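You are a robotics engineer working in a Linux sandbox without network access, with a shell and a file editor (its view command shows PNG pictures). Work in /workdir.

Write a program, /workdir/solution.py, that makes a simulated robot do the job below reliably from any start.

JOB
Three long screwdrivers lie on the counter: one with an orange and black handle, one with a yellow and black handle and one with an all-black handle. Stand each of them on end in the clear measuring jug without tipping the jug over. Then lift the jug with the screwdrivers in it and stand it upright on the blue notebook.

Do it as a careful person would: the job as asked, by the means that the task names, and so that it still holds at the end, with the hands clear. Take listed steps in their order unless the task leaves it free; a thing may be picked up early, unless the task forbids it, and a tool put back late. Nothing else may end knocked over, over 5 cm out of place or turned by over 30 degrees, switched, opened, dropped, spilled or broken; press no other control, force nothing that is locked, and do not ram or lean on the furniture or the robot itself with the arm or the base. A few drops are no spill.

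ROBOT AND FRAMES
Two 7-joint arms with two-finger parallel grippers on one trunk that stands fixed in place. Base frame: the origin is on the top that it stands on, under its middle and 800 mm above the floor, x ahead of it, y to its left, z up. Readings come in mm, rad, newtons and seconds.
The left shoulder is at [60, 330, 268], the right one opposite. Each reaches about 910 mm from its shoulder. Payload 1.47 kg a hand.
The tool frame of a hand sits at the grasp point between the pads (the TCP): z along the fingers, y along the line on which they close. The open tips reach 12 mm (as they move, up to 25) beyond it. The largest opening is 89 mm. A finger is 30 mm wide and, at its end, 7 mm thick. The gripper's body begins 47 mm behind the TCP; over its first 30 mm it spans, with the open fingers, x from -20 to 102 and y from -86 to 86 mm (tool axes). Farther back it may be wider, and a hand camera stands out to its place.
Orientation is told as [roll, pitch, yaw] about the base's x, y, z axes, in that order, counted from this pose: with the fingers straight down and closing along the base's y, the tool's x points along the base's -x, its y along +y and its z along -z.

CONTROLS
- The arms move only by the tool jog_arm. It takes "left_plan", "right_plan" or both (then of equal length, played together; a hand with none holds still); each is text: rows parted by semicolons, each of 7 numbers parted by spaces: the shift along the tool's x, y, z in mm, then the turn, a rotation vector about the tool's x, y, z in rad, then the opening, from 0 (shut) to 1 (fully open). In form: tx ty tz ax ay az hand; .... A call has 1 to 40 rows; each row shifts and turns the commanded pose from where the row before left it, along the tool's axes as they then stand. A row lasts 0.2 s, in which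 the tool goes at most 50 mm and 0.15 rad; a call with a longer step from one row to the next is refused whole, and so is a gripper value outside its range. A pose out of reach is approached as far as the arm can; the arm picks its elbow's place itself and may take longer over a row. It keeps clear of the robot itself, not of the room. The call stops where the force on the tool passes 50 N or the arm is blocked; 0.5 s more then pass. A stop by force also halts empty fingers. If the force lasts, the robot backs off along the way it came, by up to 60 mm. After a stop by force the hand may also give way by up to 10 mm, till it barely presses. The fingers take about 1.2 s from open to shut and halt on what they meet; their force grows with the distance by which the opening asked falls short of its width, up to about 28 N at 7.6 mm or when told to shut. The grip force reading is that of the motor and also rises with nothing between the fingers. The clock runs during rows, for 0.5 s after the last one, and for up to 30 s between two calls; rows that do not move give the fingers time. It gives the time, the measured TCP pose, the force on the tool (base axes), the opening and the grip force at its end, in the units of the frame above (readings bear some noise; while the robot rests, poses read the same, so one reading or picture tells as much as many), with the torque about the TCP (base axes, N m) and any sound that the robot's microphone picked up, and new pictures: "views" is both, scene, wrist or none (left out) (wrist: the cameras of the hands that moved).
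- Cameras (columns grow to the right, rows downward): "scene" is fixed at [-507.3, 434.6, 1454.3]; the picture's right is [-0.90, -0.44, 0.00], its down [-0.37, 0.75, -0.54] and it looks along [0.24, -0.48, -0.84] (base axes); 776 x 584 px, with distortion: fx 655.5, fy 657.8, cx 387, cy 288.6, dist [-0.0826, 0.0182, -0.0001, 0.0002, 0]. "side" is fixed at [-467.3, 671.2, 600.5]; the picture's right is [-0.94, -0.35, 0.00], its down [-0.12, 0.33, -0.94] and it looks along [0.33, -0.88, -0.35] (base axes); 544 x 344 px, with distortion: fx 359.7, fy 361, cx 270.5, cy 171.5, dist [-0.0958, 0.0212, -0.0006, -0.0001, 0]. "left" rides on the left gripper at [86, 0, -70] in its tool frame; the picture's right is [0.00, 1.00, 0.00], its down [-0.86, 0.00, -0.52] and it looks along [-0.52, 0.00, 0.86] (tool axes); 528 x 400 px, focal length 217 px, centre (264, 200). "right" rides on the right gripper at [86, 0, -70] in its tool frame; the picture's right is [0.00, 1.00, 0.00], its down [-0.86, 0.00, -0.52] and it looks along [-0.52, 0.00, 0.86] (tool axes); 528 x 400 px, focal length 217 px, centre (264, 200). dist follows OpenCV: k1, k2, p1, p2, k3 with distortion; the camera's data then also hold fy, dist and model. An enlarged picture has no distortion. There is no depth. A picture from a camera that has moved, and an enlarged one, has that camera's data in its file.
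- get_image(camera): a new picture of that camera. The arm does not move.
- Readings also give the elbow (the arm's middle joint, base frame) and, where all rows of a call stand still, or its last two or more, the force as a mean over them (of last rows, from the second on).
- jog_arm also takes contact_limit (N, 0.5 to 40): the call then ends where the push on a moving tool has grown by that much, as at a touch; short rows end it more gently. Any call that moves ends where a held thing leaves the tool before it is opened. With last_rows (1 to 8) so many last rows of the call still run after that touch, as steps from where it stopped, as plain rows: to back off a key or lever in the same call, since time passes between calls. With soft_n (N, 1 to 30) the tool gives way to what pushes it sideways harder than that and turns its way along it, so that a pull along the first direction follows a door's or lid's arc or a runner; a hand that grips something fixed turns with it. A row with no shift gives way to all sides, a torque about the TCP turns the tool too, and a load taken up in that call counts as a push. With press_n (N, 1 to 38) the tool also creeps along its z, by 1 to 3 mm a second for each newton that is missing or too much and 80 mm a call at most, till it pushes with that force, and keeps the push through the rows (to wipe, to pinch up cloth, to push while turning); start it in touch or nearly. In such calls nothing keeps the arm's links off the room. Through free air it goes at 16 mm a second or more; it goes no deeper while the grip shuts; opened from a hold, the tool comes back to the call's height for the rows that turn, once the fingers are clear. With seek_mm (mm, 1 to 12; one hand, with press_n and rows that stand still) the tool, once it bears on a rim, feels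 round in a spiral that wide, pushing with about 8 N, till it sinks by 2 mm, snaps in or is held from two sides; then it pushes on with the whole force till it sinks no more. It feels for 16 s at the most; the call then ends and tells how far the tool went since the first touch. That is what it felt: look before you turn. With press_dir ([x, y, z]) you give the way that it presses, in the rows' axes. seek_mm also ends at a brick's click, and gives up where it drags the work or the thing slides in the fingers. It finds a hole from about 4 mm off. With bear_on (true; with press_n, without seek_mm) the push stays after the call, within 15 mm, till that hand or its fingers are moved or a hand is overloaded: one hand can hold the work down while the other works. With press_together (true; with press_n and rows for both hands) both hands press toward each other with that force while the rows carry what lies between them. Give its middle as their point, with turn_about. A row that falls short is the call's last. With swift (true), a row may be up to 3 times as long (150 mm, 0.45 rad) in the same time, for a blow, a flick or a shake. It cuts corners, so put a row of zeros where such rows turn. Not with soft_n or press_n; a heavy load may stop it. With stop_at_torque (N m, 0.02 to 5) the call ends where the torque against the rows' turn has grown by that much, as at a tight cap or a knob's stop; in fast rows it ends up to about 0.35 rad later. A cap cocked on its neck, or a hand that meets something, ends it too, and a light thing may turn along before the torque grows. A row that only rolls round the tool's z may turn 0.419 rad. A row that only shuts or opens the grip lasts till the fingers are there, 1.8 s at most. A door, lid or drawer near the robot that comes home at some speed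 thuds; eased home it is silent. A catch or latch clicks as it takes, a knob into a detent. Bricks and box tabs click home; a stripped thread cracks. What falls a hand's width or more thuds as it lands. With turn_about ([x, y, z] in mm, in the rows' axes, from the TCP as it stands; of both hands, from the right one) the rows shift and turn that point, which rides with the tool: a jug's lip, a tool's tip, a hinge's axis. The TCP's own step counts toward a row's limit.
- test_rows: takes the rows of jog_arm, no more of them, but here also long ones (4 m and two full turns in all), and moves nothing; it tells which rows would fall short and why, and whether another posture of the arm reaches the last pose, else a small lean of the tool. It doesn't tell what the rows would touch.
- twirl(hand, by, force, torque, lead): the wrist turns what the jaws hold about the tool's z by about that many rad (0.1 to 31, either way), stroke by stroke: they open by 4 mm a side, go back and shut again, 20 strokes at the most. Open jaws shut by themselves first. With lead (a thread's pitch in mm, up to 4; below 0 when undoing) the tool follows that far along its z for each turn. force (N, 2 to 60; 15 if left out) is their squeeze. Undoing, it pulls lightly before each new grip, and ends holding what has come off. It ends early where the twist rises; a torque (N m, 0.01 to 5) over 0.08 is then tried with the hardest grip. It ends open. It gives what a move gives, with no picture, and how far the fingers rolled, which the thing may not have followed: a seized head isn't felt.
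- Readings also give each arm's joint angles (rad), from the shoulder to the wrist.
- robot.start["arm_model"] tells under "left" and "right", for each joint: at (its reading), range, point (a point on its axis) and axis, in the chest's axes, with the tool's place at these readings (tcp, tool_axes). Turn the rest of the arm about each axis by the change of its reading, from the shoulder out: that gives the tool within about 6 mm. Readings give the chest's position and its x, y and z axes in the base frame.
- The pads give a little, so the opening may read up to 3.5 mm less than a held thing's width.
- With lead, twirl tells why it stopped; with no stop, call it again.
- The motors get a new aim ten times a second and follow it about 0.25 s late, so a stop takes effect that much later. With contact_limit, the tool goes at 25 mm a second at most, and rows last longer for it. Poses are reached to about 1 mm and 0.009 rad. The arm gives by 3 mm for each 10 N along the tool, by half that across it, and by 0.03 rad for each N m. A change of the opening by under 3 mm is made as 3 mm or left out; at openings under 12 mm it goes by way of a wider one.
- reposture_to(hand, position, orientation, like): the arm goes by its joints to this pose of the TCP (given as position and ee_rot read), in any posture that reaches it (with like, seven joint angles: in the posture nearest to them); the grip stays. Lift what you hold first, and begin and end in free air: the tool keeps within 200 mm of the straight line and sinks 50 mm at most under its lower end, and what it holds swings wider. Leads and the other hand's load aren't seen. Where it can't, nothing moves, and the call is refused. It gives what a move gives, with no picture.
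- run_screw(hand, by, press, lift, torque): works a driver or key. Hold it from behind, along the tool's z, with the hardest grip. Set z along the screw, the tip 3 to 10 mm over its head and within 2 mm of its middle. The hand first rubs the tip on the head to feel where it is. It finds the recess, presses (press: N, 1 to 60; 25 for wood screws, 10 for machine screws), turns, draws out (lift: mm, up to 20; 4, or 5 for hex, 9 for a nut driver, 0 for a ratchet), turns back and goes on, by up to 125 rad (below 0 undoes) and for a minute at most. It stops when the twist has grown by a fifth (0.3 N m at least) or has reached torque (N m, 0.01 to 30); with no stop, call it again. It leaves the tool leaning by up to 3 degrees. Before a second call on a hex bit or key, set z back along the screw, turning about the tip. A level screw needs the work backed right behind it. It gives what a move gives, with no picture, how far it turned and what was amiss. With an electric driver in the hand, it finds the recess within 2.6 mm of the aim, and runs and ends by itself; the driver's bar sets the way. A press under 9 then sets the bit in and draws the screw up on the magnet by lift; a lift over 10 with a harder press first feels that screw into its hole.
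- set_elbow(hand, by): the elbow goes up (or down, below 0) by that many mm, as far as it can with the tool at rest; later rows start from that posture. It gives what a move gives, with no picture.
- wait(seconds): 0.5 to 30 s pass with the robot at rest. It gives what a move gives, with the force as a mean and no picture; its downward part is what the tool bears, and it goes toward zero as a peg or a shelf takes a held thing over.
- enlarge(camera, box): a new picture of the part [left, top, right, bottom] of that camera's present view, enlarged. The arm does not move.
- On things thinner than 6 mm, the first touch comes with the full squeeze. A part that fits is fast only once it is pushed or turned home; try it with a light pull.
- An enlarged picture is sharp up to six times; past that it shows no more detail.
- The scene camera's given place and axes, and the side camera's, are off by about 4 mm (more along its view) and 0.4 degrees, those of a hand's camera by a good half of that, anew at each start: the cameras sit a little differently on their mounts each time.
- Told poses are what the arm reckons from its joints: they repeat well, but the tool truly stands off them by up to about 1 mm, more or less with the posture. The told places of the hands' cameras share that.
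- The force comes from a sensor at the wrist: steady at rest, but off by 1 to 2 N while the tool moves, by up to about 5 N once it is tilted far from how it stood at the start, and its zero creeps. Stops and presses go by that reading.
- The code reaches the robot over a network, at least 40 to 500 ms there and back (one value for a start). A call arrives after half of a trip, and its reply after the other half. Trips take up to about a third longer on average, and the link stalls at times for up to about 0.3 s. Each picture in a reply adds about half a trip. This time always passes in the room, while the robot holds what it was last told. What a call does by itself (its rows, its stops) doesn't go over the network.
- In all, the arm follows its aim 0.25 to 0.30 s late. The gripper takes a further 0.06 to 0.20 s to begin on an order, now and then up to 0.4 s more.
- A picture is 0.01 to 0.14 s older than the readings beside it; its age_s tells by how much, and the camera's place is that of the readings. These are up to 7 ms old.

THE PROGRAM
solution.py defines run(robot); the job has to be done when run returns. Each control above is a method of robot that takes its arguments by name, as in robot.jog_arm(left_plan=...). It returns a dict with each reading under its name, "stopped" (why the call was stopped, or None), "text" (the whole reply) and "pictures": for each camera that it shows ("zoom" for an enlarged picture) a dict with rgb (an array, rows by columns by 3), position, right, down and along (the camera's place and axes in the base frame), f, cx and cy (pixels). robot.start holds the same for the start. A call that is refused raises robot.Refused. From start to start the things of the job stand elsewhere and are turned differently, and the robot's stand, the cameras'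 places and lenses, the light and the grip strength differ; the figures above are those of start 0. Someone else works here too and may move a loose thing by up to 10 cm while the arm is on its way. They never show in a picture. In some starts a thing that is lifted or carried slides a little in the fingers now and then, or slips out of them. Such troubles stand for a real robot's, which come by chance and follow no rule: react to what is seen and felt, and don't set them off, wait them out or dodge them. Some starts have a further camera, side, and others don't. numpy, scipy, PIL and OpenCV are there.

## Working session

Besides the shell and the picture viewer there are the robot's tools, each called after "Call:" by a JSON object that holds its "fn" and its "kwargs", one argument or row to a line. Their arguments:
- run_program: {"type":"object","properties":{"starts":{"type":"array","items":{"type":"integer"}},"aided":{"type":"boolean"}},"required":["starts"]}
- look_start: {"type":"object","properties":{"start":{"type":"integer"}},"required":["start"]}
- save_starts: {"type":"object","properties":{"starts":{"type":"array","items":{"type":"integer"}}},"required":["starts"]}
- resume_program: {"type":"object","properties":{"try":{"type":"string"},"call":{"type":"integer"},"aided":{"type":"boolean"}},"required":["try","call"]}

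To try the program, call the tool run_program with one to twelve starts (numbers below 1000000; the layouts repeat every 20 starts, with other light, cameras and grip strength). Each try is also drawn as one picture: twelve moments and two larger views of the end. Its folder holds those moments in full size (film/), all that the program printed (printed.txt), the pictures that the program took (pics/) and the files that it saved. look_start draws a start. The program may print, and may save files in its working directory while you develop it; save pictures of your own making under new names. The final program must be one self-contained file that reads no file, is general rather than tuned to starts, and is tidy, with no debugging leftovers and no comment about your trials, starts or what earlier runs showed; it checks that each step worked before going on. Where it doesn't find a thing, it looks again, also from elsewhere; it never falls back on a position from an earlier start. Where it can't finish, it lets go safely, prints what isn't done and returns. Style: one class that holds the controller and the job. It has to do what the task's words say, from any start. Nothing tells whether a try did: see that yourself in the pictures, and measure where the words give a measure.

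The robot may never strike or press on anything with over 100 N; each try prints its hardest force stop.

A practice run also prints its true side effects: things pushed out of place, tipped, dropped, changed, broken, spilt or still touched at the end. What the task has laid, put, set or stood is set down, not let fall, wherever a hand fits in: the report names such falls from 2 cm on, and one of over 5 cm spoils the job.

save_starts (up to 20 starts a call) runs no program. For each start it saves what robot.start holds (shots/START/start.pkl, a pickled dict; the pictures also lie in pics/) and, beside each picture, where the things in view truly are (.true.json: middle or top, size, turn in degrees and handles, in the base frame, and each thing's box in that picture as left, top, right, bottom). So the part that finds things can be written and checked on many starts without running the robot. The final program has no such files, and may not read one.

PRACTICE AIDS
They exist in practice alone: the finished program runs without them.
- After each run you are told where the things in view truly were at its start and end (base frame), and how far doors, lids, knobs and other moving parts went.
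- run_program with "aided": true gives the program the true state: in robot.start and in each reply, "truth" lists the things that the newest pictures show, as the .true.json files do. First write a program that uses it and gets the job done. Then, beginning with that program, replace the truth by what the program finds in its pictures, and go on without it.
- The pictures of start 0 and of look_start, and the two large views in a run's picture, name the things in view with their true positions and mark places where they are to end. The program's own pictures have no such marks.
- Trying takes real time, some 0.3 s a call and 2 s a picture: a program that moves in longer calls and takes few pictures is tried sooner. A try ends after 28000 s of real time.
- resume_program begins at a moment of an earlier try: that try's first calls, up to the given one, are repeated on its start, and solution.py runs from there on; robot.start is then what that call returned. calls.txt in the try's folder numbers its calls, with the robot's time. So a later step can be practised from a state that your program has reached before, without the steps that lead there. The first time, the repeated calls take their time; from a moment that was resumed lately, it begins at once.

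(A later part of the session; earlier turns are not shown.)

```bash
cd /workdir && cat src/3_vision.py
```

```text
    # ------------------------------------------------------------------ pictures

    @staticmethod
    def project(view, points):
        local = (points - view["position"]) @ np.array([view["right"], view["down"], view["along"]]).T
        plane = local[..., :2] / np.maximum(local[..., 2:], 1e-3)
        square = np.minimum((plane ** 2).sum(-1, keepdims=True), 2.0)
        k1, k2 = view.get("dist", (0, 0))[:2]
        focal = [view["f"], view.get("fy", view["f"])]
        return plane * (1 + k1 * square + k2 * square ** 2) * focal + [view["cx"], view["cy"]]

    def sample(self, view, layer, points):
        """A layer's values where the points appear; zero outside the picture."""
        pixels = np.clip(self.project(view, points) - 0.5, -9, 9999).astype(np.float32)
        values = cv2.remap(view[layer], pixels.reshape(-1, pixels.shape[-2], 2), None, cv2.INTER_LINEAR)
        return values.reshape(pixels.shape[:-1] + view[layer].shape[2:])

    @staticmethod
    def uncovered(picture, spheres):
        """Which pixels the spheres do not cover."""
        rows, columns = picture["rgb"].shape[:2]
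        plane = (np.dstack(np.meshgrid(np.arange(2, columns, 4), np.arange(2, rows, 4)))
                 - [picture["cx"], picture["cy"]]) / picture["f"]
        plane /= 1 + picture.get("dist", (0,))[0] * (plane ** 2).sum(-1, keepdims=True)
        rays = unit(picture["along"] + plane @ np.array([picture["right"], picture["down"]]))
        offsets = spheres[:, :3] - picture["position"]
        distances = np.linalg.norm(offsets, axis=1)
        sines = (spheres[:, 3] + 3.5 + 0.005 * distances) / distances
        covered = (rays @ unit(offsets[sines < 1]).T > np.sqrt(1 - sines[sines < 1] ** 2)).any(-1)
        return cv2.resize(1 - covered.astype(np.float32), (columns, rows))

    def study(self, picture):
        """The picture with one layer for each colour that matters, and one in which steel and edges shine."""
        logs = np.log(cv2.GaussianBlur(picture["rgb"].astype(np.float32), (0, 0), 0.6) + 4)
        warmth, gold, light = logs[..., 0] - logs[..., 1], logs[..., 1] - logs[..., 2], logs.mean(-1)
        seen = self.uncovered(picture, np.vstack([capsule_spheres(MAST_CAPSULES), *map(self.present_spheres, HANDS)]))
        counter = (warmth > 0.3) & (gold < 0.3) & (seen > 0.5)
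        cast, level = (np.median(gold[counter]), np.median(light[counter])) if counter.sum() > 500 else (0.1, 4.2)
        warmth, gold, light = warmth - 0.6 * (cast - 0.05), gold - cast, light - level
        vivid, hue = ramp(light, -0.8, -0.35) * ramp(gold, 0.1, 0.22), warmth - 0.4 * gold
        red, blue = (warmth > 0.21) & (gold < 0.17), ramp(gold, -0.18, -0.3) * ramp(warmth, 0.0, -0.12)
        layers = {
            "seen": 1.0,
            "bare": ndimage.grey_opening(np.maximum(red, blue), 9),
            "orange": vivid * ramp(hue, 0.02, 0.12),
            "yellow": vivid * ramp(hue, 0.08, -0.02) * ramp(warmth, -0.15, -0.05),
            "black": ramp(np.abs(warmth) + 0.3 * np.maximum(light, 0), 0.27, 0.13) * ramp(np.abs(gold), 0.35, 0.2),
            "blue": blue,
        }
        return {**picture, **{name: (layer * seen).astype(np.float32) for name, layer in layers.items()},
                "logs": logs, "shine": (light - 0.7 * np.hypot(warmth, gold)).astype(np.float32)}

    def apart_from(self, view, drivers):
        """A view in which the handles of these screwdrivers count as hidden."""
        handles = [self.driver_spheres(*item)[:HANDLE_SPHERES] for item in drivers.items()]
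        seen = self.uncovered(view, np.vstack([NO_SPHERES] + handles))
        return {**view, **{layer: view[layer] * seen for layer in ("seen", *DRIVERS)}}

    def snap(self, camera):
        return self.study(self.call("get_image", camera=camera)["pictures"][camera])

    def close_up(self, camera, view, point, radius):
        """An enlargement of what a camera's present view shows within a radius of a point."""
        size = np.array(view["rgb"].shape[1::-1])
        half = np.minimum(size / size[1] * radius * view["f"] / np.linalg.norm(point - view["position"]), size / 2)
        middle = np.clip(self.project(view, point), half, size - half)
        box = np.r_[middle - half, middle + half].astype(int).tolist()
        return self.study(self.call("enlarge", camera=camera, box=box)["pictures"]["zoom"])

    # ------------------------------------------------------------------ finding things

    def driver_match(self, view, name, butts, axes):
        """How well a picture shows the screwdriver in each of these poses, from 0 to 1."""
        size = DRIVERS[name]
        frames = make_pose(butts, axes, view["position"] - butts)[:, :3, :3].swapaxes(1, 2)
        camera = (frames @ (view["position"] - butts)[..., None]).swapaxes(1, 2)

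        def read(layer, points):
            """The points' columns: towards the camera, across the axis, and along it."""
            return self.sample(view, layer, butts[:, None] + points @ frames)

        def skin(layer, stations, turns=(-0.85, 0, 0.85)):
            """The share of a colour on the handle, as far as it faces the camera there."""
            stations, turns = lattice(stations, turns).T
            slopes = np.interp(stations + 0.5, *HANDLE_PROFILE) - np.interp(stations - 0.5, *HANDLE_PROFILE)
            points = heading(turns) * np.interp(stations, *HANDLE_PROFILE)[:, None] + stations[:, None] * UP
            facing = ramp((unit(heading(turns) - slopes[:, None] * UP) * unit(camera - points)).sum(-1), 0.15, 0.55)
            return ((read(layer, points) * facing).sum(1) + 0.5) / (facing.sum(1) + 0.7)

        def free_of(layer, points):
            return 0.25 + 0.75 * read("seen", points) - read(layer, points)

        def beside(stations, side):
            return np.array([(0, side * (np.interp(station, *HANDLE_PROFILE) + 5), station) for station in stations])

        def beyond(station, radius, turns):
            onward = np.cross(unit(camera - station * UP), [0, 1, 0])
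            return station * UP + radius * (np.cos(turns)[:, None] * onward + np.sin(turns)[:, None] * [0, 1, 0])

        ends = np.hstack([beyond(15, -21.5, np.array([-0.8, 0, 0.8])), beyond(95, 18.5, np.array([-0.7, 0.7]))])
        parts = [skin(name, (3.5, 10), np.arange(7) * 2 * np.pi / 7), skin("black", (25, 36, 47)),
                 skin("black", (57, 67, 77)), skin(name, (89, 96, 103)), free_of(name, ends).mean(1)]
        for side in (-1, 1):
            grip, rest = beside((28, 44, 60, 75), side), beside((12, 95), side)
            parts.append(np.c_[free_of("black", grip), free_of(name, rest)].mean(1))
        handle = np.prod(0.08 + 0.92 * np.array(parts), 0) ** 0.5
        line, aside = np.linspace(120 * UP, (size["length"] - 25) * UP, 8), np.array([0, size["shaft"] + 4, 0])
        ridge = read("shine", line) - np.maximum(read("shine", line + aside), read("shine", line - aside))
        return handle * (0.6 + 0.4 * (read("seen", line) * ramp(ridge, 0.0, 0.4)).mean(1))

    def seeds(self, view, layer, height):
        """Places at a height above the counter where a picture shows a colour."""
        return self.cells[(self.sample(view, layer, self.cells + height * UP) > 0.5) & self.counter, :2]

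    @staticmethod
    def best_fit(match, guesses, steps, count=5):
        """Refine the most promising of many guesses, and return the best match and its parameters."""
        if not len(guesses):
            return 0.0, np.zeros(len(steps))
        scores = np.concatenate([match(guesses[first:first + 5000]) for first in range(0, len(guesses), 5000)])
        fits = []
        for _ in range(count):
            guess = guesses[scores.argmax()]
            fits.append(refine(match, guess, steps))
            scores[(np.abs(guesses - guess) < 4 * np.array(steps)).all(1)] = -np.inf
        return best_of(fits)

    def find_lying(self, view, name):
        """The best match for a screwdriver that lies on the counter, and its pose."""
        def poses(rows):
            axes = heading(rows[..., 2])
            return rows * [1, 1, 0] + LYING_HEIGHT * UP - 50 * axes, axes

        def match(rows):
            away = np.linalg.norm(rows[:, :2] - self.place_of(name)[:2], axis=1) if name in self.lying else 0.0
            return self.driver_match(view, name, *poses(rows)) - 0.12 * ramp(away, 120, 300)

        grips = self.seeds(view, "black", LYING_HEIGHT)
        guesses = np.array([(*grip, turn) for grip in grips for turn in np.arange(24) * np.pi / 12])
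        score, row = self.best_fit(match, guesses, (4, 4, 0.07))
        return score, poses(row)

    def find_standing(self, view, name):
        """The best match for a screwdriver that stands on its tip in the jug and leans on its rim, and its pose."""
        length, middle = DRIVERS[name]["length"], self.jug_pose(self.jug)[:3, 3] + JUG_FLOOR * UP

        def poses(rows):
            """The rows' columns: the tip's place, the side of the rim, and how far inside it the axis passes."""
            tips = middle + np.insert(rows[..., :2], 2, 0, -1)
            radii = rim_radius(angle_between(rows[..., 2:3], self.jug[2] + np.pi)) - rows[..., 3:]
            axes = unit(tips - middle - heading(rows[..., 2]) * radii - (JUG_HEIGHT - JUG_FLOOR) * UP)
            return tips - length * axes, axes

        def match(rows):
            odd = ramp(np.linalg.norm(rows[:, :2], axis=1), 46, 66) + 0.3 * ramp(np.abs(rows[:, 3] - 16), 6, 30)
            colours = self.driver_match(view, name, *poses(rows))
            return colours * (1 + self.outline_match(view, name, *poses(rows))) - odd

        tips = [tip for tip in lattice(*[np.r_[-42:43:14]] * 2) if np.hypot(*tip) < 46]
        rests = lattice(np.arange(72) * np.pi / 36, (11, 18, 30))
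        score, row = self.best_fit(match, np.array([(*tip, *rest) for tip in tips for rest in rests]), (5, 5, 0.05, 2.5))
        return score, poses(row)

    def outline_match(self, view, name, butts, axes):
        """How much more of a screwdriver's outline and seams lies on edges than off them, in each of these poses."""
        frames = make_pose(butts, axes, view["position"] - butts)[:, :3, :3].swapaxes(1, 2)
        away, _, along = (frames @ (view["position"] - butts)[..., None]).swapaxes(0, 1)

        def on_edges(stations, sides):
            radii = np.interp(stations, *HANDLE_PROFILE, right=DRIVERS[name]["shaft"])
            slopes = np.interp(stations + 0.5, *HANDLE_PROFILE) - np.interp(stations - 0.5, *HANDLE_PROFILE)
            outward = heading(sides * np.arccos(np.clip((radii + slopes * (along - stations)) / away, -1, 1)))
            points = butts[:, None] + (outward * radii[:, None] + stations[:, None] * UP) @ frames
            normals = np.where(np.abs(sides)[:, None] < 1, UP, unit(outward - slopes[:, None] * UP)) @ frames
            contrast = [np.abs(self.sample(view, "logs", points + reach * normals)
                               - self.sample(view, "logs", points - reach * normals)).max(-1) for reach in (0.8, 2.0)]
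            lengths = np.minimum(np.linalg.norm(np.gradient(self.project(view, points), axis=1), axis=-1), 15)
            return ((ramp(np.array(contrast), 0.1, 0.6).mean(0) - 0.35) * lengths).sum(1)

        handle = np.r_[0, 0.5, 1.5, 3, 5, 8, 12, 16:101:6, 102, 104, 105, 106, 106.5]
        curves = [lattice(stations, [side]) for stations in (handle, np.arange(110, 146, 5)) for side in (-1, 1)]
        curves += [lattice([seam], np.linspace(-0.7, 0.7, 8)) for seam in HANDLE_SEAMS if name != "black"]
        return sum(on_edges(*curve.T) for curve in curves) / 400

    def find_held(self, view):
        """The best match for the held screwdriver between the pads, and its pose in the tool's frame."""
        hand, name, (butt, axis) = self.held
        tool, across = self.pose(hand), np.cross([0, 1, 0], axis)
        grip = butt - (butt @ axis) * axis

        def poses(rows):
            axes = np.cos(rows[..., 2:3]) * axis + np.sin(rows[..., 2:3]) * across
            return grip + rows[..., 1:2] * across + (butt @ axis + rows[..., :1]) * axes, axes

        def match(rows):
            butts, axes = poses(rows)
            butts = (butts + rows[:, 3:4] * [0, 1, 0]) @ tool[:3, :3].T + tool[:3, 3]
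            axes = unit(axes + rows[:, 4:] * [0, 1, 0]) @ tool[:3, :3].T
            change = np.minimum(np.linalg.norm(rows[:, :3] / [25, 16, 0.35], axis=1), 1)
            return self.outline_match(view, name, butts, axes) - 0.12 * change

        guesses = lattice(np.r_[-40:41:4], np.r_[-16:17:4], np.r_[-0.8:0.81:0.1], (-2.5, 0, 2.5), [0])
        score, row = self.best_fit(match, guesses, (2, 2, 0.04, 1, 0.015), 8)
        return score, poses(row)

    def find_notebook(self, view):
        """The best match for the notebook, and its middle and turn."""
        ticks = np.linspace(-1, 1, 7)
        border = np.array([point for point in lattice(ticks, ticks) if np.abs(point).max() == 1])
        inside, outside = border * (NOTEBOOK_HALF - 5), border * (NOTEBOOK_HALF + 7)

        def match(rows):
            axes = np.stack([heading(rows[:, 2]), heading(rows[:, 2] + np.pi / 2)], 1)
            middles = rows[:, None] * [1, 1, 0] + NOTEBOOK_TOP * UP
            inner, core, outer = (self.sample(view, "blue", middles + ring @ axes).mean(1)
                                  / (0.4 + 0.6 * self.sample(view, "seen", middles + ring @ axes).mean(1))
                                  for ring in (inside, inside / 2, outside))
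            away = 0.0 if self.notebook is None else np.linalg.norm(rows[:, :2] - self.notebook[:2], axis=1)
            return 0.6 * inner + 0.4 * core - outer - 0.08 * ramp(away, 10, 25)

        middles = self.seeds(view, "blue", NOTEBOOK_TOP)[::2]
        guesses = np.array([(*middle, turn) for middle in middles for turn in np.arange(12) * np.pi / 12])
        return self.best_fit(match, guesses, (6, 6, 0.1), 3)

    def thin_lines(self, view, points):
        """Thin bright lines on a level grid of points: their strength, turned by twice the angle of their normal."""
        shine = cv2.GaussianBlur(self.sample(view, "shine", points), (0, 0), 0.9)
        xx, yy, xy = (cv2.Sobel(shine, -1, *order) / 4 for order in ((0, 2), (2, 0), (1, 1)))
        turn = (yy - xx) - 2j * xy
        strength = np.minimum(np.abs(turn), -(xx + yy))
        return turn / (np.abs(turn) + 1e-9) * ramp(strength, 0.004, 0.03) * self.sample(view, "seen", points)

    def find_jug(self, view, near, radius, foot, step):
        """The best match for the jug's rim and foot around a place, and the jug's pose."""
        ticks = np.arange(-radius - 110, radius + 110, step)
        grid = np.insert(np.dstack(np.meshgrid(ticks + near[0], ticks + near[1], indexing="ij")), 2, foot, -1)
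        span = np.arange(-int(65 / step), int(65 / step) + 1) * step
        offsets = span[:, None] + 1j * span
        votes = 0.0
        for height, size, weight in ((JUG_FLOOR, FOOT_RADIUS - 1.5, 0.25), (JUG_HEIGHT, RIM_RADIUS, 0.75)):
            lines = self.thin_lines(view, grid + height * UP)
            ring = np.exp(-0.5 * ((np.abs(offsets) - size) / (0.5 * step)) ** 2)
            found = signal.fftconvolve(lines, ring * np.exp(-2j * np.angle(offsets)), "same").real
            visible = signal.fftconvolve(self.sample(view, "seen", grid + height * UP), ring, "same")
            votes += weight * found / np.maximum(visible, 0.6 * ring.sum())
        cells = np.clip(np.round((grid[..., :2] + MAP_HALF) / CELL).astype(int), 0, len(self.counter) - 1)
        votes *= self.counter[cells[..., 0], cells[..., 1]]
        if self.jug is not None:
            votes -= np.interp(np.linalg.norm(grid[..., :2] - self.jug[:2], axis=-1), (20, 40, 125, 160),
                               (0, 0.05, 0.05, 0.25))
        peak = np.unravel_index(votes.argmax(), votes.shape)

        def along(points):
            """The line strength along curves on the rim's level, given as complex offsets from the peak."""
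            where = [peak[0] + points.real / step, peak[1] + points.imag / step]
            return (-ndimage.map_coordinates(lines, where, order=1) * np.exp(-2j * np.angle(np.gradient(points, axis=-1)))).real.mean(-1)

        angles, turns = np.linspace(-0.45, 0.45, 19), np.exp(1j * np.radians(np.arange(0, 360, 3)))[:, None]
        spout = -rim_radius(angles) * np.exp(1j * angles)
        plain = -RIM_RADIUS * np.exp(0.5j * angles)
        shape = np.maximum.reduce([along(turns * spout * scale) for scale in (0.98, 1, 1.02)]) - along(turns * plain)
        return votes.max(), np.array([*grid[peak][:2], np.angle(turns[shape.argmax(), 0]), foot])

    # ------------------------------------------------------------------ the map

    def carve(self, view):
        """Lower the height map to wherever this picture sees past to the counter or the notebook."""
        for height in np.arange(0, MAP_TOP, CELL):
            bare = self.sample(view, "bare", self.cells + height * UP) > 0.5
            self.heights[bare] = np.minimum(self.heights[bare], height)
        patches, _ = ndimage.label(ndimage.grey_closing(ndimage.grey_opening(self.heights, 3), 6) == 0)
        bare = self.cells[patches == 1 + np.bincount(patches[patches > 0] - 1, minlength=1).argmax(), :2]
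        if len(bare):
            self.extent = np.percentile(bare, [0.2, 99.8], axis=0)
            self.counter = ((self.cells[..., :2] >= self.extent[0]) & (self.cells[..., :2] <= self.extent[1])).all(-1)

    def update_map(self):
        """Set the walls, and turn the height map, less all that has a shape of its own, into a distance field."""
        low, high = self.extent
        facing = np.sign(low[0] + high[0])
        end = np.sign((self.focus if self.notebook is None else self.notebook)[1] - (low[1] + high[1]) / 2)
        self.walls = [(np.array([facing, 0, 0]), max(facing * self.extent[:, 0]) - CELL / 2),
                      (np.array([0, end, 0]), max(end * self.extent[:, 1]) + END_WALL_GAP)]
        known = [np.array([(0, 0, 0, 100)] + [(*arm["shoulder"], 100) for arm in self.arms.values()])]
        known += [self.driver_spheres(*item) + [0, 0, 0, 14] for item in self.lying.items()]
        if self.jug is not None:
            known += [self.jug_spheres() + [0, 0, 0, 8], np.array([(*self.jug[:2], 0, RIM_RADIUS)])]
        heights = self.heights * self.counter
        heights[sphere_gaps(np.insert(self.cells, 3, 0, -1), np.vstack(known) * [1, 1, 0, 1]) < 0] = 0
        heights = ndimage.grey_opening(heights, 3)
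        heights[heights <= FLAT_CLUTTER] = 0
        free = np.arange(0, MAP_TOP + 110, CELL) >= heights[..., None]
        self.clutter_distance = (ndimage.distance_transform_edt(free) - 0.7) * CELL
```

```bash
cd /workdir && sed -n 1,300p src/4_job.py
```

```text
    # ------------------------------------------------------------------ looking

    def place_of(self, thing):
        if thing in self.lying:
            return self.lying[thing][0] + 70 * self.lying[thing][1]
        known = {"jug": self.jug, "notebook": self.notebook}.get(thing)
        return None if known is None else np.r_[known[:2], 0]

    def is_held(self, name):
        return self.held is not None and self.held[1] == name

    def on_notebook(self, place, margin):
        """Whether a place lies over the notebook, at least a margin from its edges."""
        if self.notebook is None:
            return False
        axes = heading(self.notebook[2] + np.array([0, np.pi / 2]))[:, :2]
        return bool((np.abs(axes @ (place[:2] - self.notebook[:2])) < NOTEBOOK_HALF - margin).all())

    def spot_jug(self, view, near, radius, step):
        """The best match for the jug on the counter or on the notebook, and its pose."""
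        feet = (0.0, NOTEBOOK_TOP) if self.on_notebook(near, -radius) else (0.0,)
        fits = [self.find_jug(self.apart_from(view, self.standing), near, radius, foot, step) for foot in feet]
        score, jug = best_of(fits)
        return score, fits[-1 if self.on_notebook(jug, -20) else 0][1]

    def set_jug(self, jug, turn=True):
        """Take a new pose for the jug, with or without its turn; what stands in it goes along."""
        if self.jug is not None:
            jug = jug if turn else np.r_[jug[:2], self.jug[2], jug[3]]
            change = self.jug_pose(jug) @ np.linalg.inv(self.jug_pose(self.jug))
            self.standing = {name: carried(change, driver) for name, driver in self.standing.items()}
        self.jug = jug

    def survey(self, views):
        """Note where the things are in these pictures, and update the map. Returns what a hand's camera saw."""
        for view in views:
            self.carve(view)
        if self.extent is None:
            raise RuntimeError("the counter is not in sight")
        seen = set()

        def is_news(thing, place, close):
            """A hand's camera always counts, the far one only for what it shows in a new place."""
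            if thing in seen:
                return False
            seen.update([thing] if close else [])
            return close or self.place_of(thing) is None or np.linalg.norm((place - self.place_of(thing))[:2]) > 28

        for view in views:
            close, view = "dist" not in view, self.apart_from(view, self.standing)
            for name in DRIVERS:
                if name not in self.standing and not self.is_held(name):
                    score, driver = self.find_lying(view, name)
                    if score > SEEN_LYING and is_news(name, driver[0] + 70 * driver[1], close):
                        self.lying[name] = driver
            score, notebook = self.find_notebook(view)
            if score > SEEN_NOTEBOOK and is_news("notebook", notebook, close):
                self.notebook = notebook
            score, jug = self.spot_jug(view, self.extent.mean(0), np.ptp(self.extent, axis=0).max() / 2, 2.0)
            if score > SEEN_JUG and is_news("jug", jug[:3], close):
                if self.jug is None or np.linalg.norm(jug[:2] - self.jug[:2]) > 12:
                    self.set_jug(jug, turn=False)
        self.update_map()
        return seen

    def look_at(self, hand, point, distance, aslant=False):
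        """Hold the hand's camera over a point, if asked from some side, and take a picture."""
        leans, sides, turns = lattice((0.3, 0.6) if aslant else (0, 0.3, 0.6), *[np.arange(8) * np.pi / 4] * 2).T
        sights = unit(leans[:, None] * heading(sides) - UP)
        camera = make_pose(CAMERA_IN_TOOL, [-0.25, 0.55 if self.held else 0, 1], [1, 0, 0])
        poses = make_pose(point - distance * sights, sights, heading(turns + sides / 8)) @ np.linalg.inv(camera)
        spheres = self.tool_spheres(hand)
        clearance = self.tool_clearance(hand, poses, spheres)
        costs = np.where(clearance > 15, 3 * leans + ramp(clearance, 50, 15), np.inf)
        costs += self.random.random(len(costs)) * (1.5 if aslant else 0.8)
        self.travel_to_best(hand, self.ranked(hand, poses[:, None], costs, spheres))
        return self.snap(hand)

    def search_spots(self):
        """Places on the counter to look at, from the middle of the work outwards."""
        spots = self.cells[::22, ::22][self.counter[::22, ::22]]
        return list(spots[np.argsort(np.linalg.norm(spots - self.focus, axis=1))])

    def inspect(self, hand, thing):
        """Look at a thing from above until it is seen well. If it is not where it was, search for it."""
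        spots, misses = self.search_spots(), 0
        for _ in range(12):
            believed = self.place_of(thing)
            searching = believed is None or misses > 1
            place = (spots.pop(0) if spots else self.focus) if searching else believed
            try:
                view = self.look_at(hand, place, 400 if thing == "jug" or searching else 330, aslant=misses == 1)
            except RuntimeError:
                misses += 1
                continue
            seen = self.survey([view, self.snap("scene")])
            now = self.place_of(thing)
            if thing in seen and np.linalg.norm((now - place)[:2]) < 120:
                return view
            turned_up = now is not None and (believed is None or np.linalg.norm(now - believed) > 25)
            misses = 0 if thing in seen or turned_up else misses + 1
        self.lying.pop(thing, None)
        raise RuntimeError(f"no view shows the {thing} {'screwdriver ' * (thing in DRIVERS)}well")

    def inspect_jug(self, hand):
        """Measure the jug from above, and note which screwdrivers stand in it and how."""
        sought, found = [name for name in DRIVERS if name not in self.lying and not self.is_held(name)], {}
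        for attempt in range(3):
            view = self.look_at(hand, self.place_of("jug"), 400, aslant=True) if attempt else self.inspect(hand, "jug")
            zoom = self.close_up(hand, view, self.place_of("jug") + JUG_HEIGHT * UP, 135)
            score, jug = self.spot_jug(zoom, self.jug, 25, 1.0)
            if score > SEEN_JUG:
                self.set_jug(jug)
            for name in (name for name in sought if name not in found):
                match, driver = self.find_standing(self.apart_from(zoom, found), name)
                if match > SEEN_STANDING:
                    found[name] = self.standing[name] = driver
                    self.lying.pop(name, None)
            if score > SEEN_JUG and len(found) == len(self.standing):
                break
        for name in set(self.standing) - set(found):
            views = [self.apart_from(picture, self.standing) for picture in (view, self.snap("scene"))]
            match, driver = best_of([self.find_lying(picture, name) for picture in views])
            if match > SEEN_LYING:
                self.lying[name] = driver
                del self.standing[name]
        score, jug = self.jug_in_scene(30)
        if score > SEEN_JUG:
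            self.scene_error = jug[:2] - self.jug[:2]
        self.update_map()

    def jug_in_scene(self, radius):
        scene = self.robot.start["pictures"]["scene"]
        view = self.close_up("scene", scene, self.place_of("jug") + 80 * UP, radius + 120)
        return self.spot_jug(view, self.jug, radius, 1.5)

    def check_jug_in_place(self, hand=None):
        """Raise if the far camera, or that of the given hand, shows the jug somewhere else."""
        score, jug = self.spot_jug(self.snap(hand), self.jug, 120, 1.5) if hand else (0.0, None)
        if score < SEEN_JUG:
            score, jug = self.jug_in_scene(120)
            jug[:2] -= self.scene_error
        if score > GLIMPSED_JUG and np.linalg.norm(jug[:2] - self.jug[:2]) > 11:
            self.set_jug(jug, turn=False)
            raise RuntimeError("the jug has moved")

    # ------------------------------------------------------------------ choosing and parking a hand

    def take_hand(self, thing, choice):
        """Choose a hand for a thing and the jug, on an odd choice the other one, and make room for it."""
        places = np.array([self.focus if place is None else place for place in map(self.place_of, (thing, "jug"))])
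        reach = {hand: np.linalg.norm((places - self.arms[hand]["shoulder"])[:, :2], axis=1) for hand in HANDS}
        eased = [130 * (thing in DRIVERS), 0]
        better, worse = sorted(HANDS, key=lambda hand: (reach[hand] - eased).max() - 40 * (hand == self.busy_hand))
        hand, idle = (worse, better) if choice % 2 and reach[worse].max() < 720 else (better, worse)
        self.park(idle, [*places, self.arms[hand]["shoulder"]])
        self.busy_hand = hand
        self.set_opening(hand, FULL_GAP)
        return hand

    def park(self, hand, places):
        """Get a hand away from these places, and as far as it is easy, from all the work."""
        work = [place for place in map(self.place_of, (*DRIVERS, "jug", "notebook")) if place is not None]

        def room(poses, points):
            return np.linalg.norm(poses[..., None, :2, 3] - np.array(points)[:, :2], axis=-1).min(-1)

        sides, turns, radii = lattice(np.arange(16) * np.pi / 8, np.arange(4) * np.pi / 2, (240, 330)).T
        poses = make_pose(self.arms[hand]["shoulder"] + radii[:, None] * heading(sides) + 130 * UP, -UP,
                          heading(sides + turns))
        spheres = self.tool_spheres(hand)
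        if room(self.pose(hand), places) < 350:
            costs = 4 * ramp(room(poses, places), 480, 150) + ramp(room(poses, work + places), 550, 150)
            costs[self.tool_clearance(hand, poses, spheres) < 60] = np.inf
            self.travel_to_best(hand, self.ranked(hand, poses[:, None], costs, spheres, travel=0.5))

    # ------------------------------------------------------------------ taking a screwdriver

    def grasps(self, hand, name, view):
        """Ways to take a lying screwdriver: legs (down to it), their costs, the openings and its widths there."""
        butt, axis = self.lying[name]
        across, near_butt = np.cross(UP, axis), DRIVERS[name]["station"]
        slants, stations, flips, gaps, draws, rolls = lattice(
            np.radians((42, 52, 62, 72, 81, 90, 105, 120)), (*near_butt + np.array([-7, 0, 7, 22]), 74, 93),
            (1, -1), PICK_GAPS, (0, 50, -50), (0, 0.2, -0.2)).T
        middles = butt + stations[:, None] * axis
        sweep = lattice(np.r_[-21:22:3], np.r_[-42:-19:3, 21:43:3]) @ np.array([axis, across])
        cable = self.sample(view, "shine", middles[:, None] * [1, 1, 0] + 4 * UP + sweep).max(1) > 0.5
        bites = LYING_HEIGHT - np.where(cable, 9.0, 4.0) - 24 * np.abs(rolls)
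        upward = np.cos(rolls)[:, None] * UP + np.sin(rolls)[:, None] * across
        pointing = np.cos(slants)[:, None] * axis - np.sin(slants)[:, None] * upward
        standoffs = (24 * np.sin(slants) + 15 * np.abs(np.cos(slants)) - bites) / np.sin(slants)
        poses = make_pose(middles - standoffs[:, None] * pointing, pointing, flips[:, None] * axis)
        lifts = HOVER * upward - draws[:, None] * axis
        legs = np.stack([shifted(poses, lifts * share) for share in (1, 0.6, 0.3, 0)], 1)
        clearance, base = np.zeros(len(legs)), self.arms[hand]["links"][0]
        for gap in PICK_GAPS:
            ways, spheres = legs[gaps == gap], self.hand_spheres(gap)
            clearance[gaps == gap] = np.minimum(self.tool_clearance(hand, ways, spheres, (name,), True).min(1),
                                                sphere_gaps(placed(ways, spheres), base).min((1, 2)) - BODY_MARGIN + 2)
        rises = np.insert(lifts[:, None, None] * np.linspace(0.2, 1, 6)[:, None, None], 3, 0, -1)
        snag = self.room_gaps(hand, self.driver_spheres(name, self.lying[name]) + rises, (name,), True).min((1, 2))
        costs = (2 * np.abs(slants - np.radians(66)) + np.abs(stations - near_butt) / 20 + np.abs(draws) / 100
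                 + 0.9 * (flips < 0) + 2 * ramp(bites, 11.5, 0) + 2 * np.abs(rolls) + 0.7 * (gaps < PICK_GAPS[0])
                 + 2 * ramp(clearance, 20, 0) + 3 * ramp(snag, 10, -10))
        widths = 2 * np.interp(stations - 8, *HANDLE_PROFILE)
        return legs, np.where((clearance > 2) & (bites > 5), costs, np.inf), gaps, widths

    def pick_up(self, hand, name):
        legs, costs, gaps, widths = self.grasps(hand, name, self.inspect(hand, name))
        options = self.ranked(hand, legs, costs, self.hand_spheres(PICK_GAPS[0]), batches=20, travel=0.2)
        for rank, (_, index, _) in enumerate(options[:8]):
            if self.insertions(hand, name, carried(np.linalg.inv(legs[index, -1]), self.lying[name]), 2)[1]:
                options.insert(0, options.pop(rank))
                break
        index = self.travel_to_best(hand, options)
        driver = carried(np.linalg.inv(legs[index, -1]), self.lying[name])
        self.set_opening(hand, gaps[index])
        leg = shifted(legs[index], self.fine_aim(hand, name))
        try:
            if not (self.glide(hand, leg[:2]) and self.glide(hand, leg[-1:], step=4, touch=5)):
                if not self.readings["stopped"] or np.linalg.norm(self.pose(hand)[:3, 3] - leg[-1, :3, 3]) > 7:
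                    self.dead_ends.append(leg[-1])
                    raise RuntimeError(f"the hand does not get down to the {name} screwdriver")
                self.glide(hand, [shifted(self.pose(hand), 1.5 * UP)])
            self.set_opening(hand, 0.0)
            if not -5 < self.gap(hand) - widths[index] < 7:
                self.set_opening(hand, gaps[index])
                self.dead_ends.append(leg[-1])
                raise RuntimeError(f"the {name} screwdriver is not well between the fingers")
            del self.lying[name]
            self.hold(hand, name, driver)
        finally:
            self.glide(hand, leg[:1], step=12)

    def fine_aim(self, hand, name):
        """The small sideways shift that brings the hand over a lying screwdriver. Raises if that has moved."""
        butt, axis = self.lying[name]
        view, across = self.snap(hand), np.cross(UP, axis)
        score, found = self.find_lying(view, name)
        change = found[0] + 50 * found[1] - butt - 50 * axis
        if score > 0.25 and abs(change @ across) < 10 and abs(change @ axis) < 22 and found[1] @ axis > 0.97:
            return (change @ across) * across
        if score > SEEN_LYING:
            self.lying[name] = found
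        elif self.sample(view, "seen", butt + np.r_[10:101:10][:, None] * axis).mean() < 0.8:
            return np.zeros(3)
        raise RuntimeError(f"the {name} screwdriver has moved")

    def is_gripping(self, hand):
        return 20 < self.gap(hand) < 39

    def hold(self, hand, name, driver):
        self.held, self.load[hand] = (hand, name, driver), self.driver_spheres(name, driver)

    def let_go(self, hand, gap):
        self.held, self.load[hand] = None, NO_SPHERES
        self.set_opening(hand, gap)

    def check_grip(self):
        hand, name, _ = self.held
        if not self.is_gripping(hand):
            self.let_go(hand, RELEASE_GAP)
            raise RuntimeError(f"the {name} screwdriver has slipped out")

    def measure_held(self):
        """Look at the held screwdriver and note its pose. Returns how far its tip has slid, or None if unseen."""
        self.check_grip()
        hand, name, (butt, axis) = self.held
        score, found = self.find_held(self.snap(hand))
        slide = np.linalg.norm(found[0] - butt + DRIVERS[name]["length"] * (found[1] - axis))
        if score > (SEEN_HELD if slide > 15 else GLIMPSED_HELD):
            self.hold(hand, name, found)
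            return slide
        faces_camera = axis[0] > 0.1
        return None if faces_camera else 0.0

    def lay_down(self):
        """Lay the held screwdriver on a free part of the counter, well away from the arm's base."""
        self.measure_held()
        hand, name, held = self.held
        spots = self.cells[::5, ::5][self.counter[::5, ::5]]
        reach = np.linalg.norm((spots - self.arms[hand]["shoulder"])[:, :2], axis=1)
        spots = spots[(reach > 220) & (reach < 560) & [not self.on_notebook(spot, -120) for spot in spots]]
        room = np.minimum(self.room_gaps(hand, np.insert(spots + 20 * UP, 3, 0, -1), low=True),
                          np.minimum(spots[:, :2] - self.extent[0], self.extent[1] - spots[:, :2]).min(1))
        spots = spots[np.argsort(np.linalg.norm(spots - self.focus, axis=1) / 10 - np.minimum(room, 170))[:16]]
        index, turns = lattice(range(len(spots)), np.arange(12) * np.pi / 6).T
        in_hand = make_pose(held[0] + 70 * held[1], held[1], UP)
        poses = make_pose(spots[index.astype(int)] + LYING_HEIGHT * UP, heading(turns), -UP) @ np.linalg.inv(in_hand)
        legs = np.stack([shifted(poses, height * UP) for height in (HOVER, 30, 0)], 1)
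        spheres = np.vstack([self.hand_spheres(PICK_GAPS[0]), self.load[hand]])
        clearance = self.tool_clearance(hand, legs, spheres, low=True).min(1)
        costs = np.where(clearance > 10, index / 10 + 2 * ramp(clearance, 50, 10), np.inf)
        leg = legs[self.travel_to_best(hand, self.ranked(hand, legs, costs, spheres))]
        self.glide(hand, leg[:2], step=15, touch=4)
        self.lower(hand, self.pose(hand)[2, 3] - leg[2, 2, 3] + 4, 2)
        self.lying[name] = carried(self.pose(hand), held)
        self.let_go(hand, PICK_GAPS[0])
```

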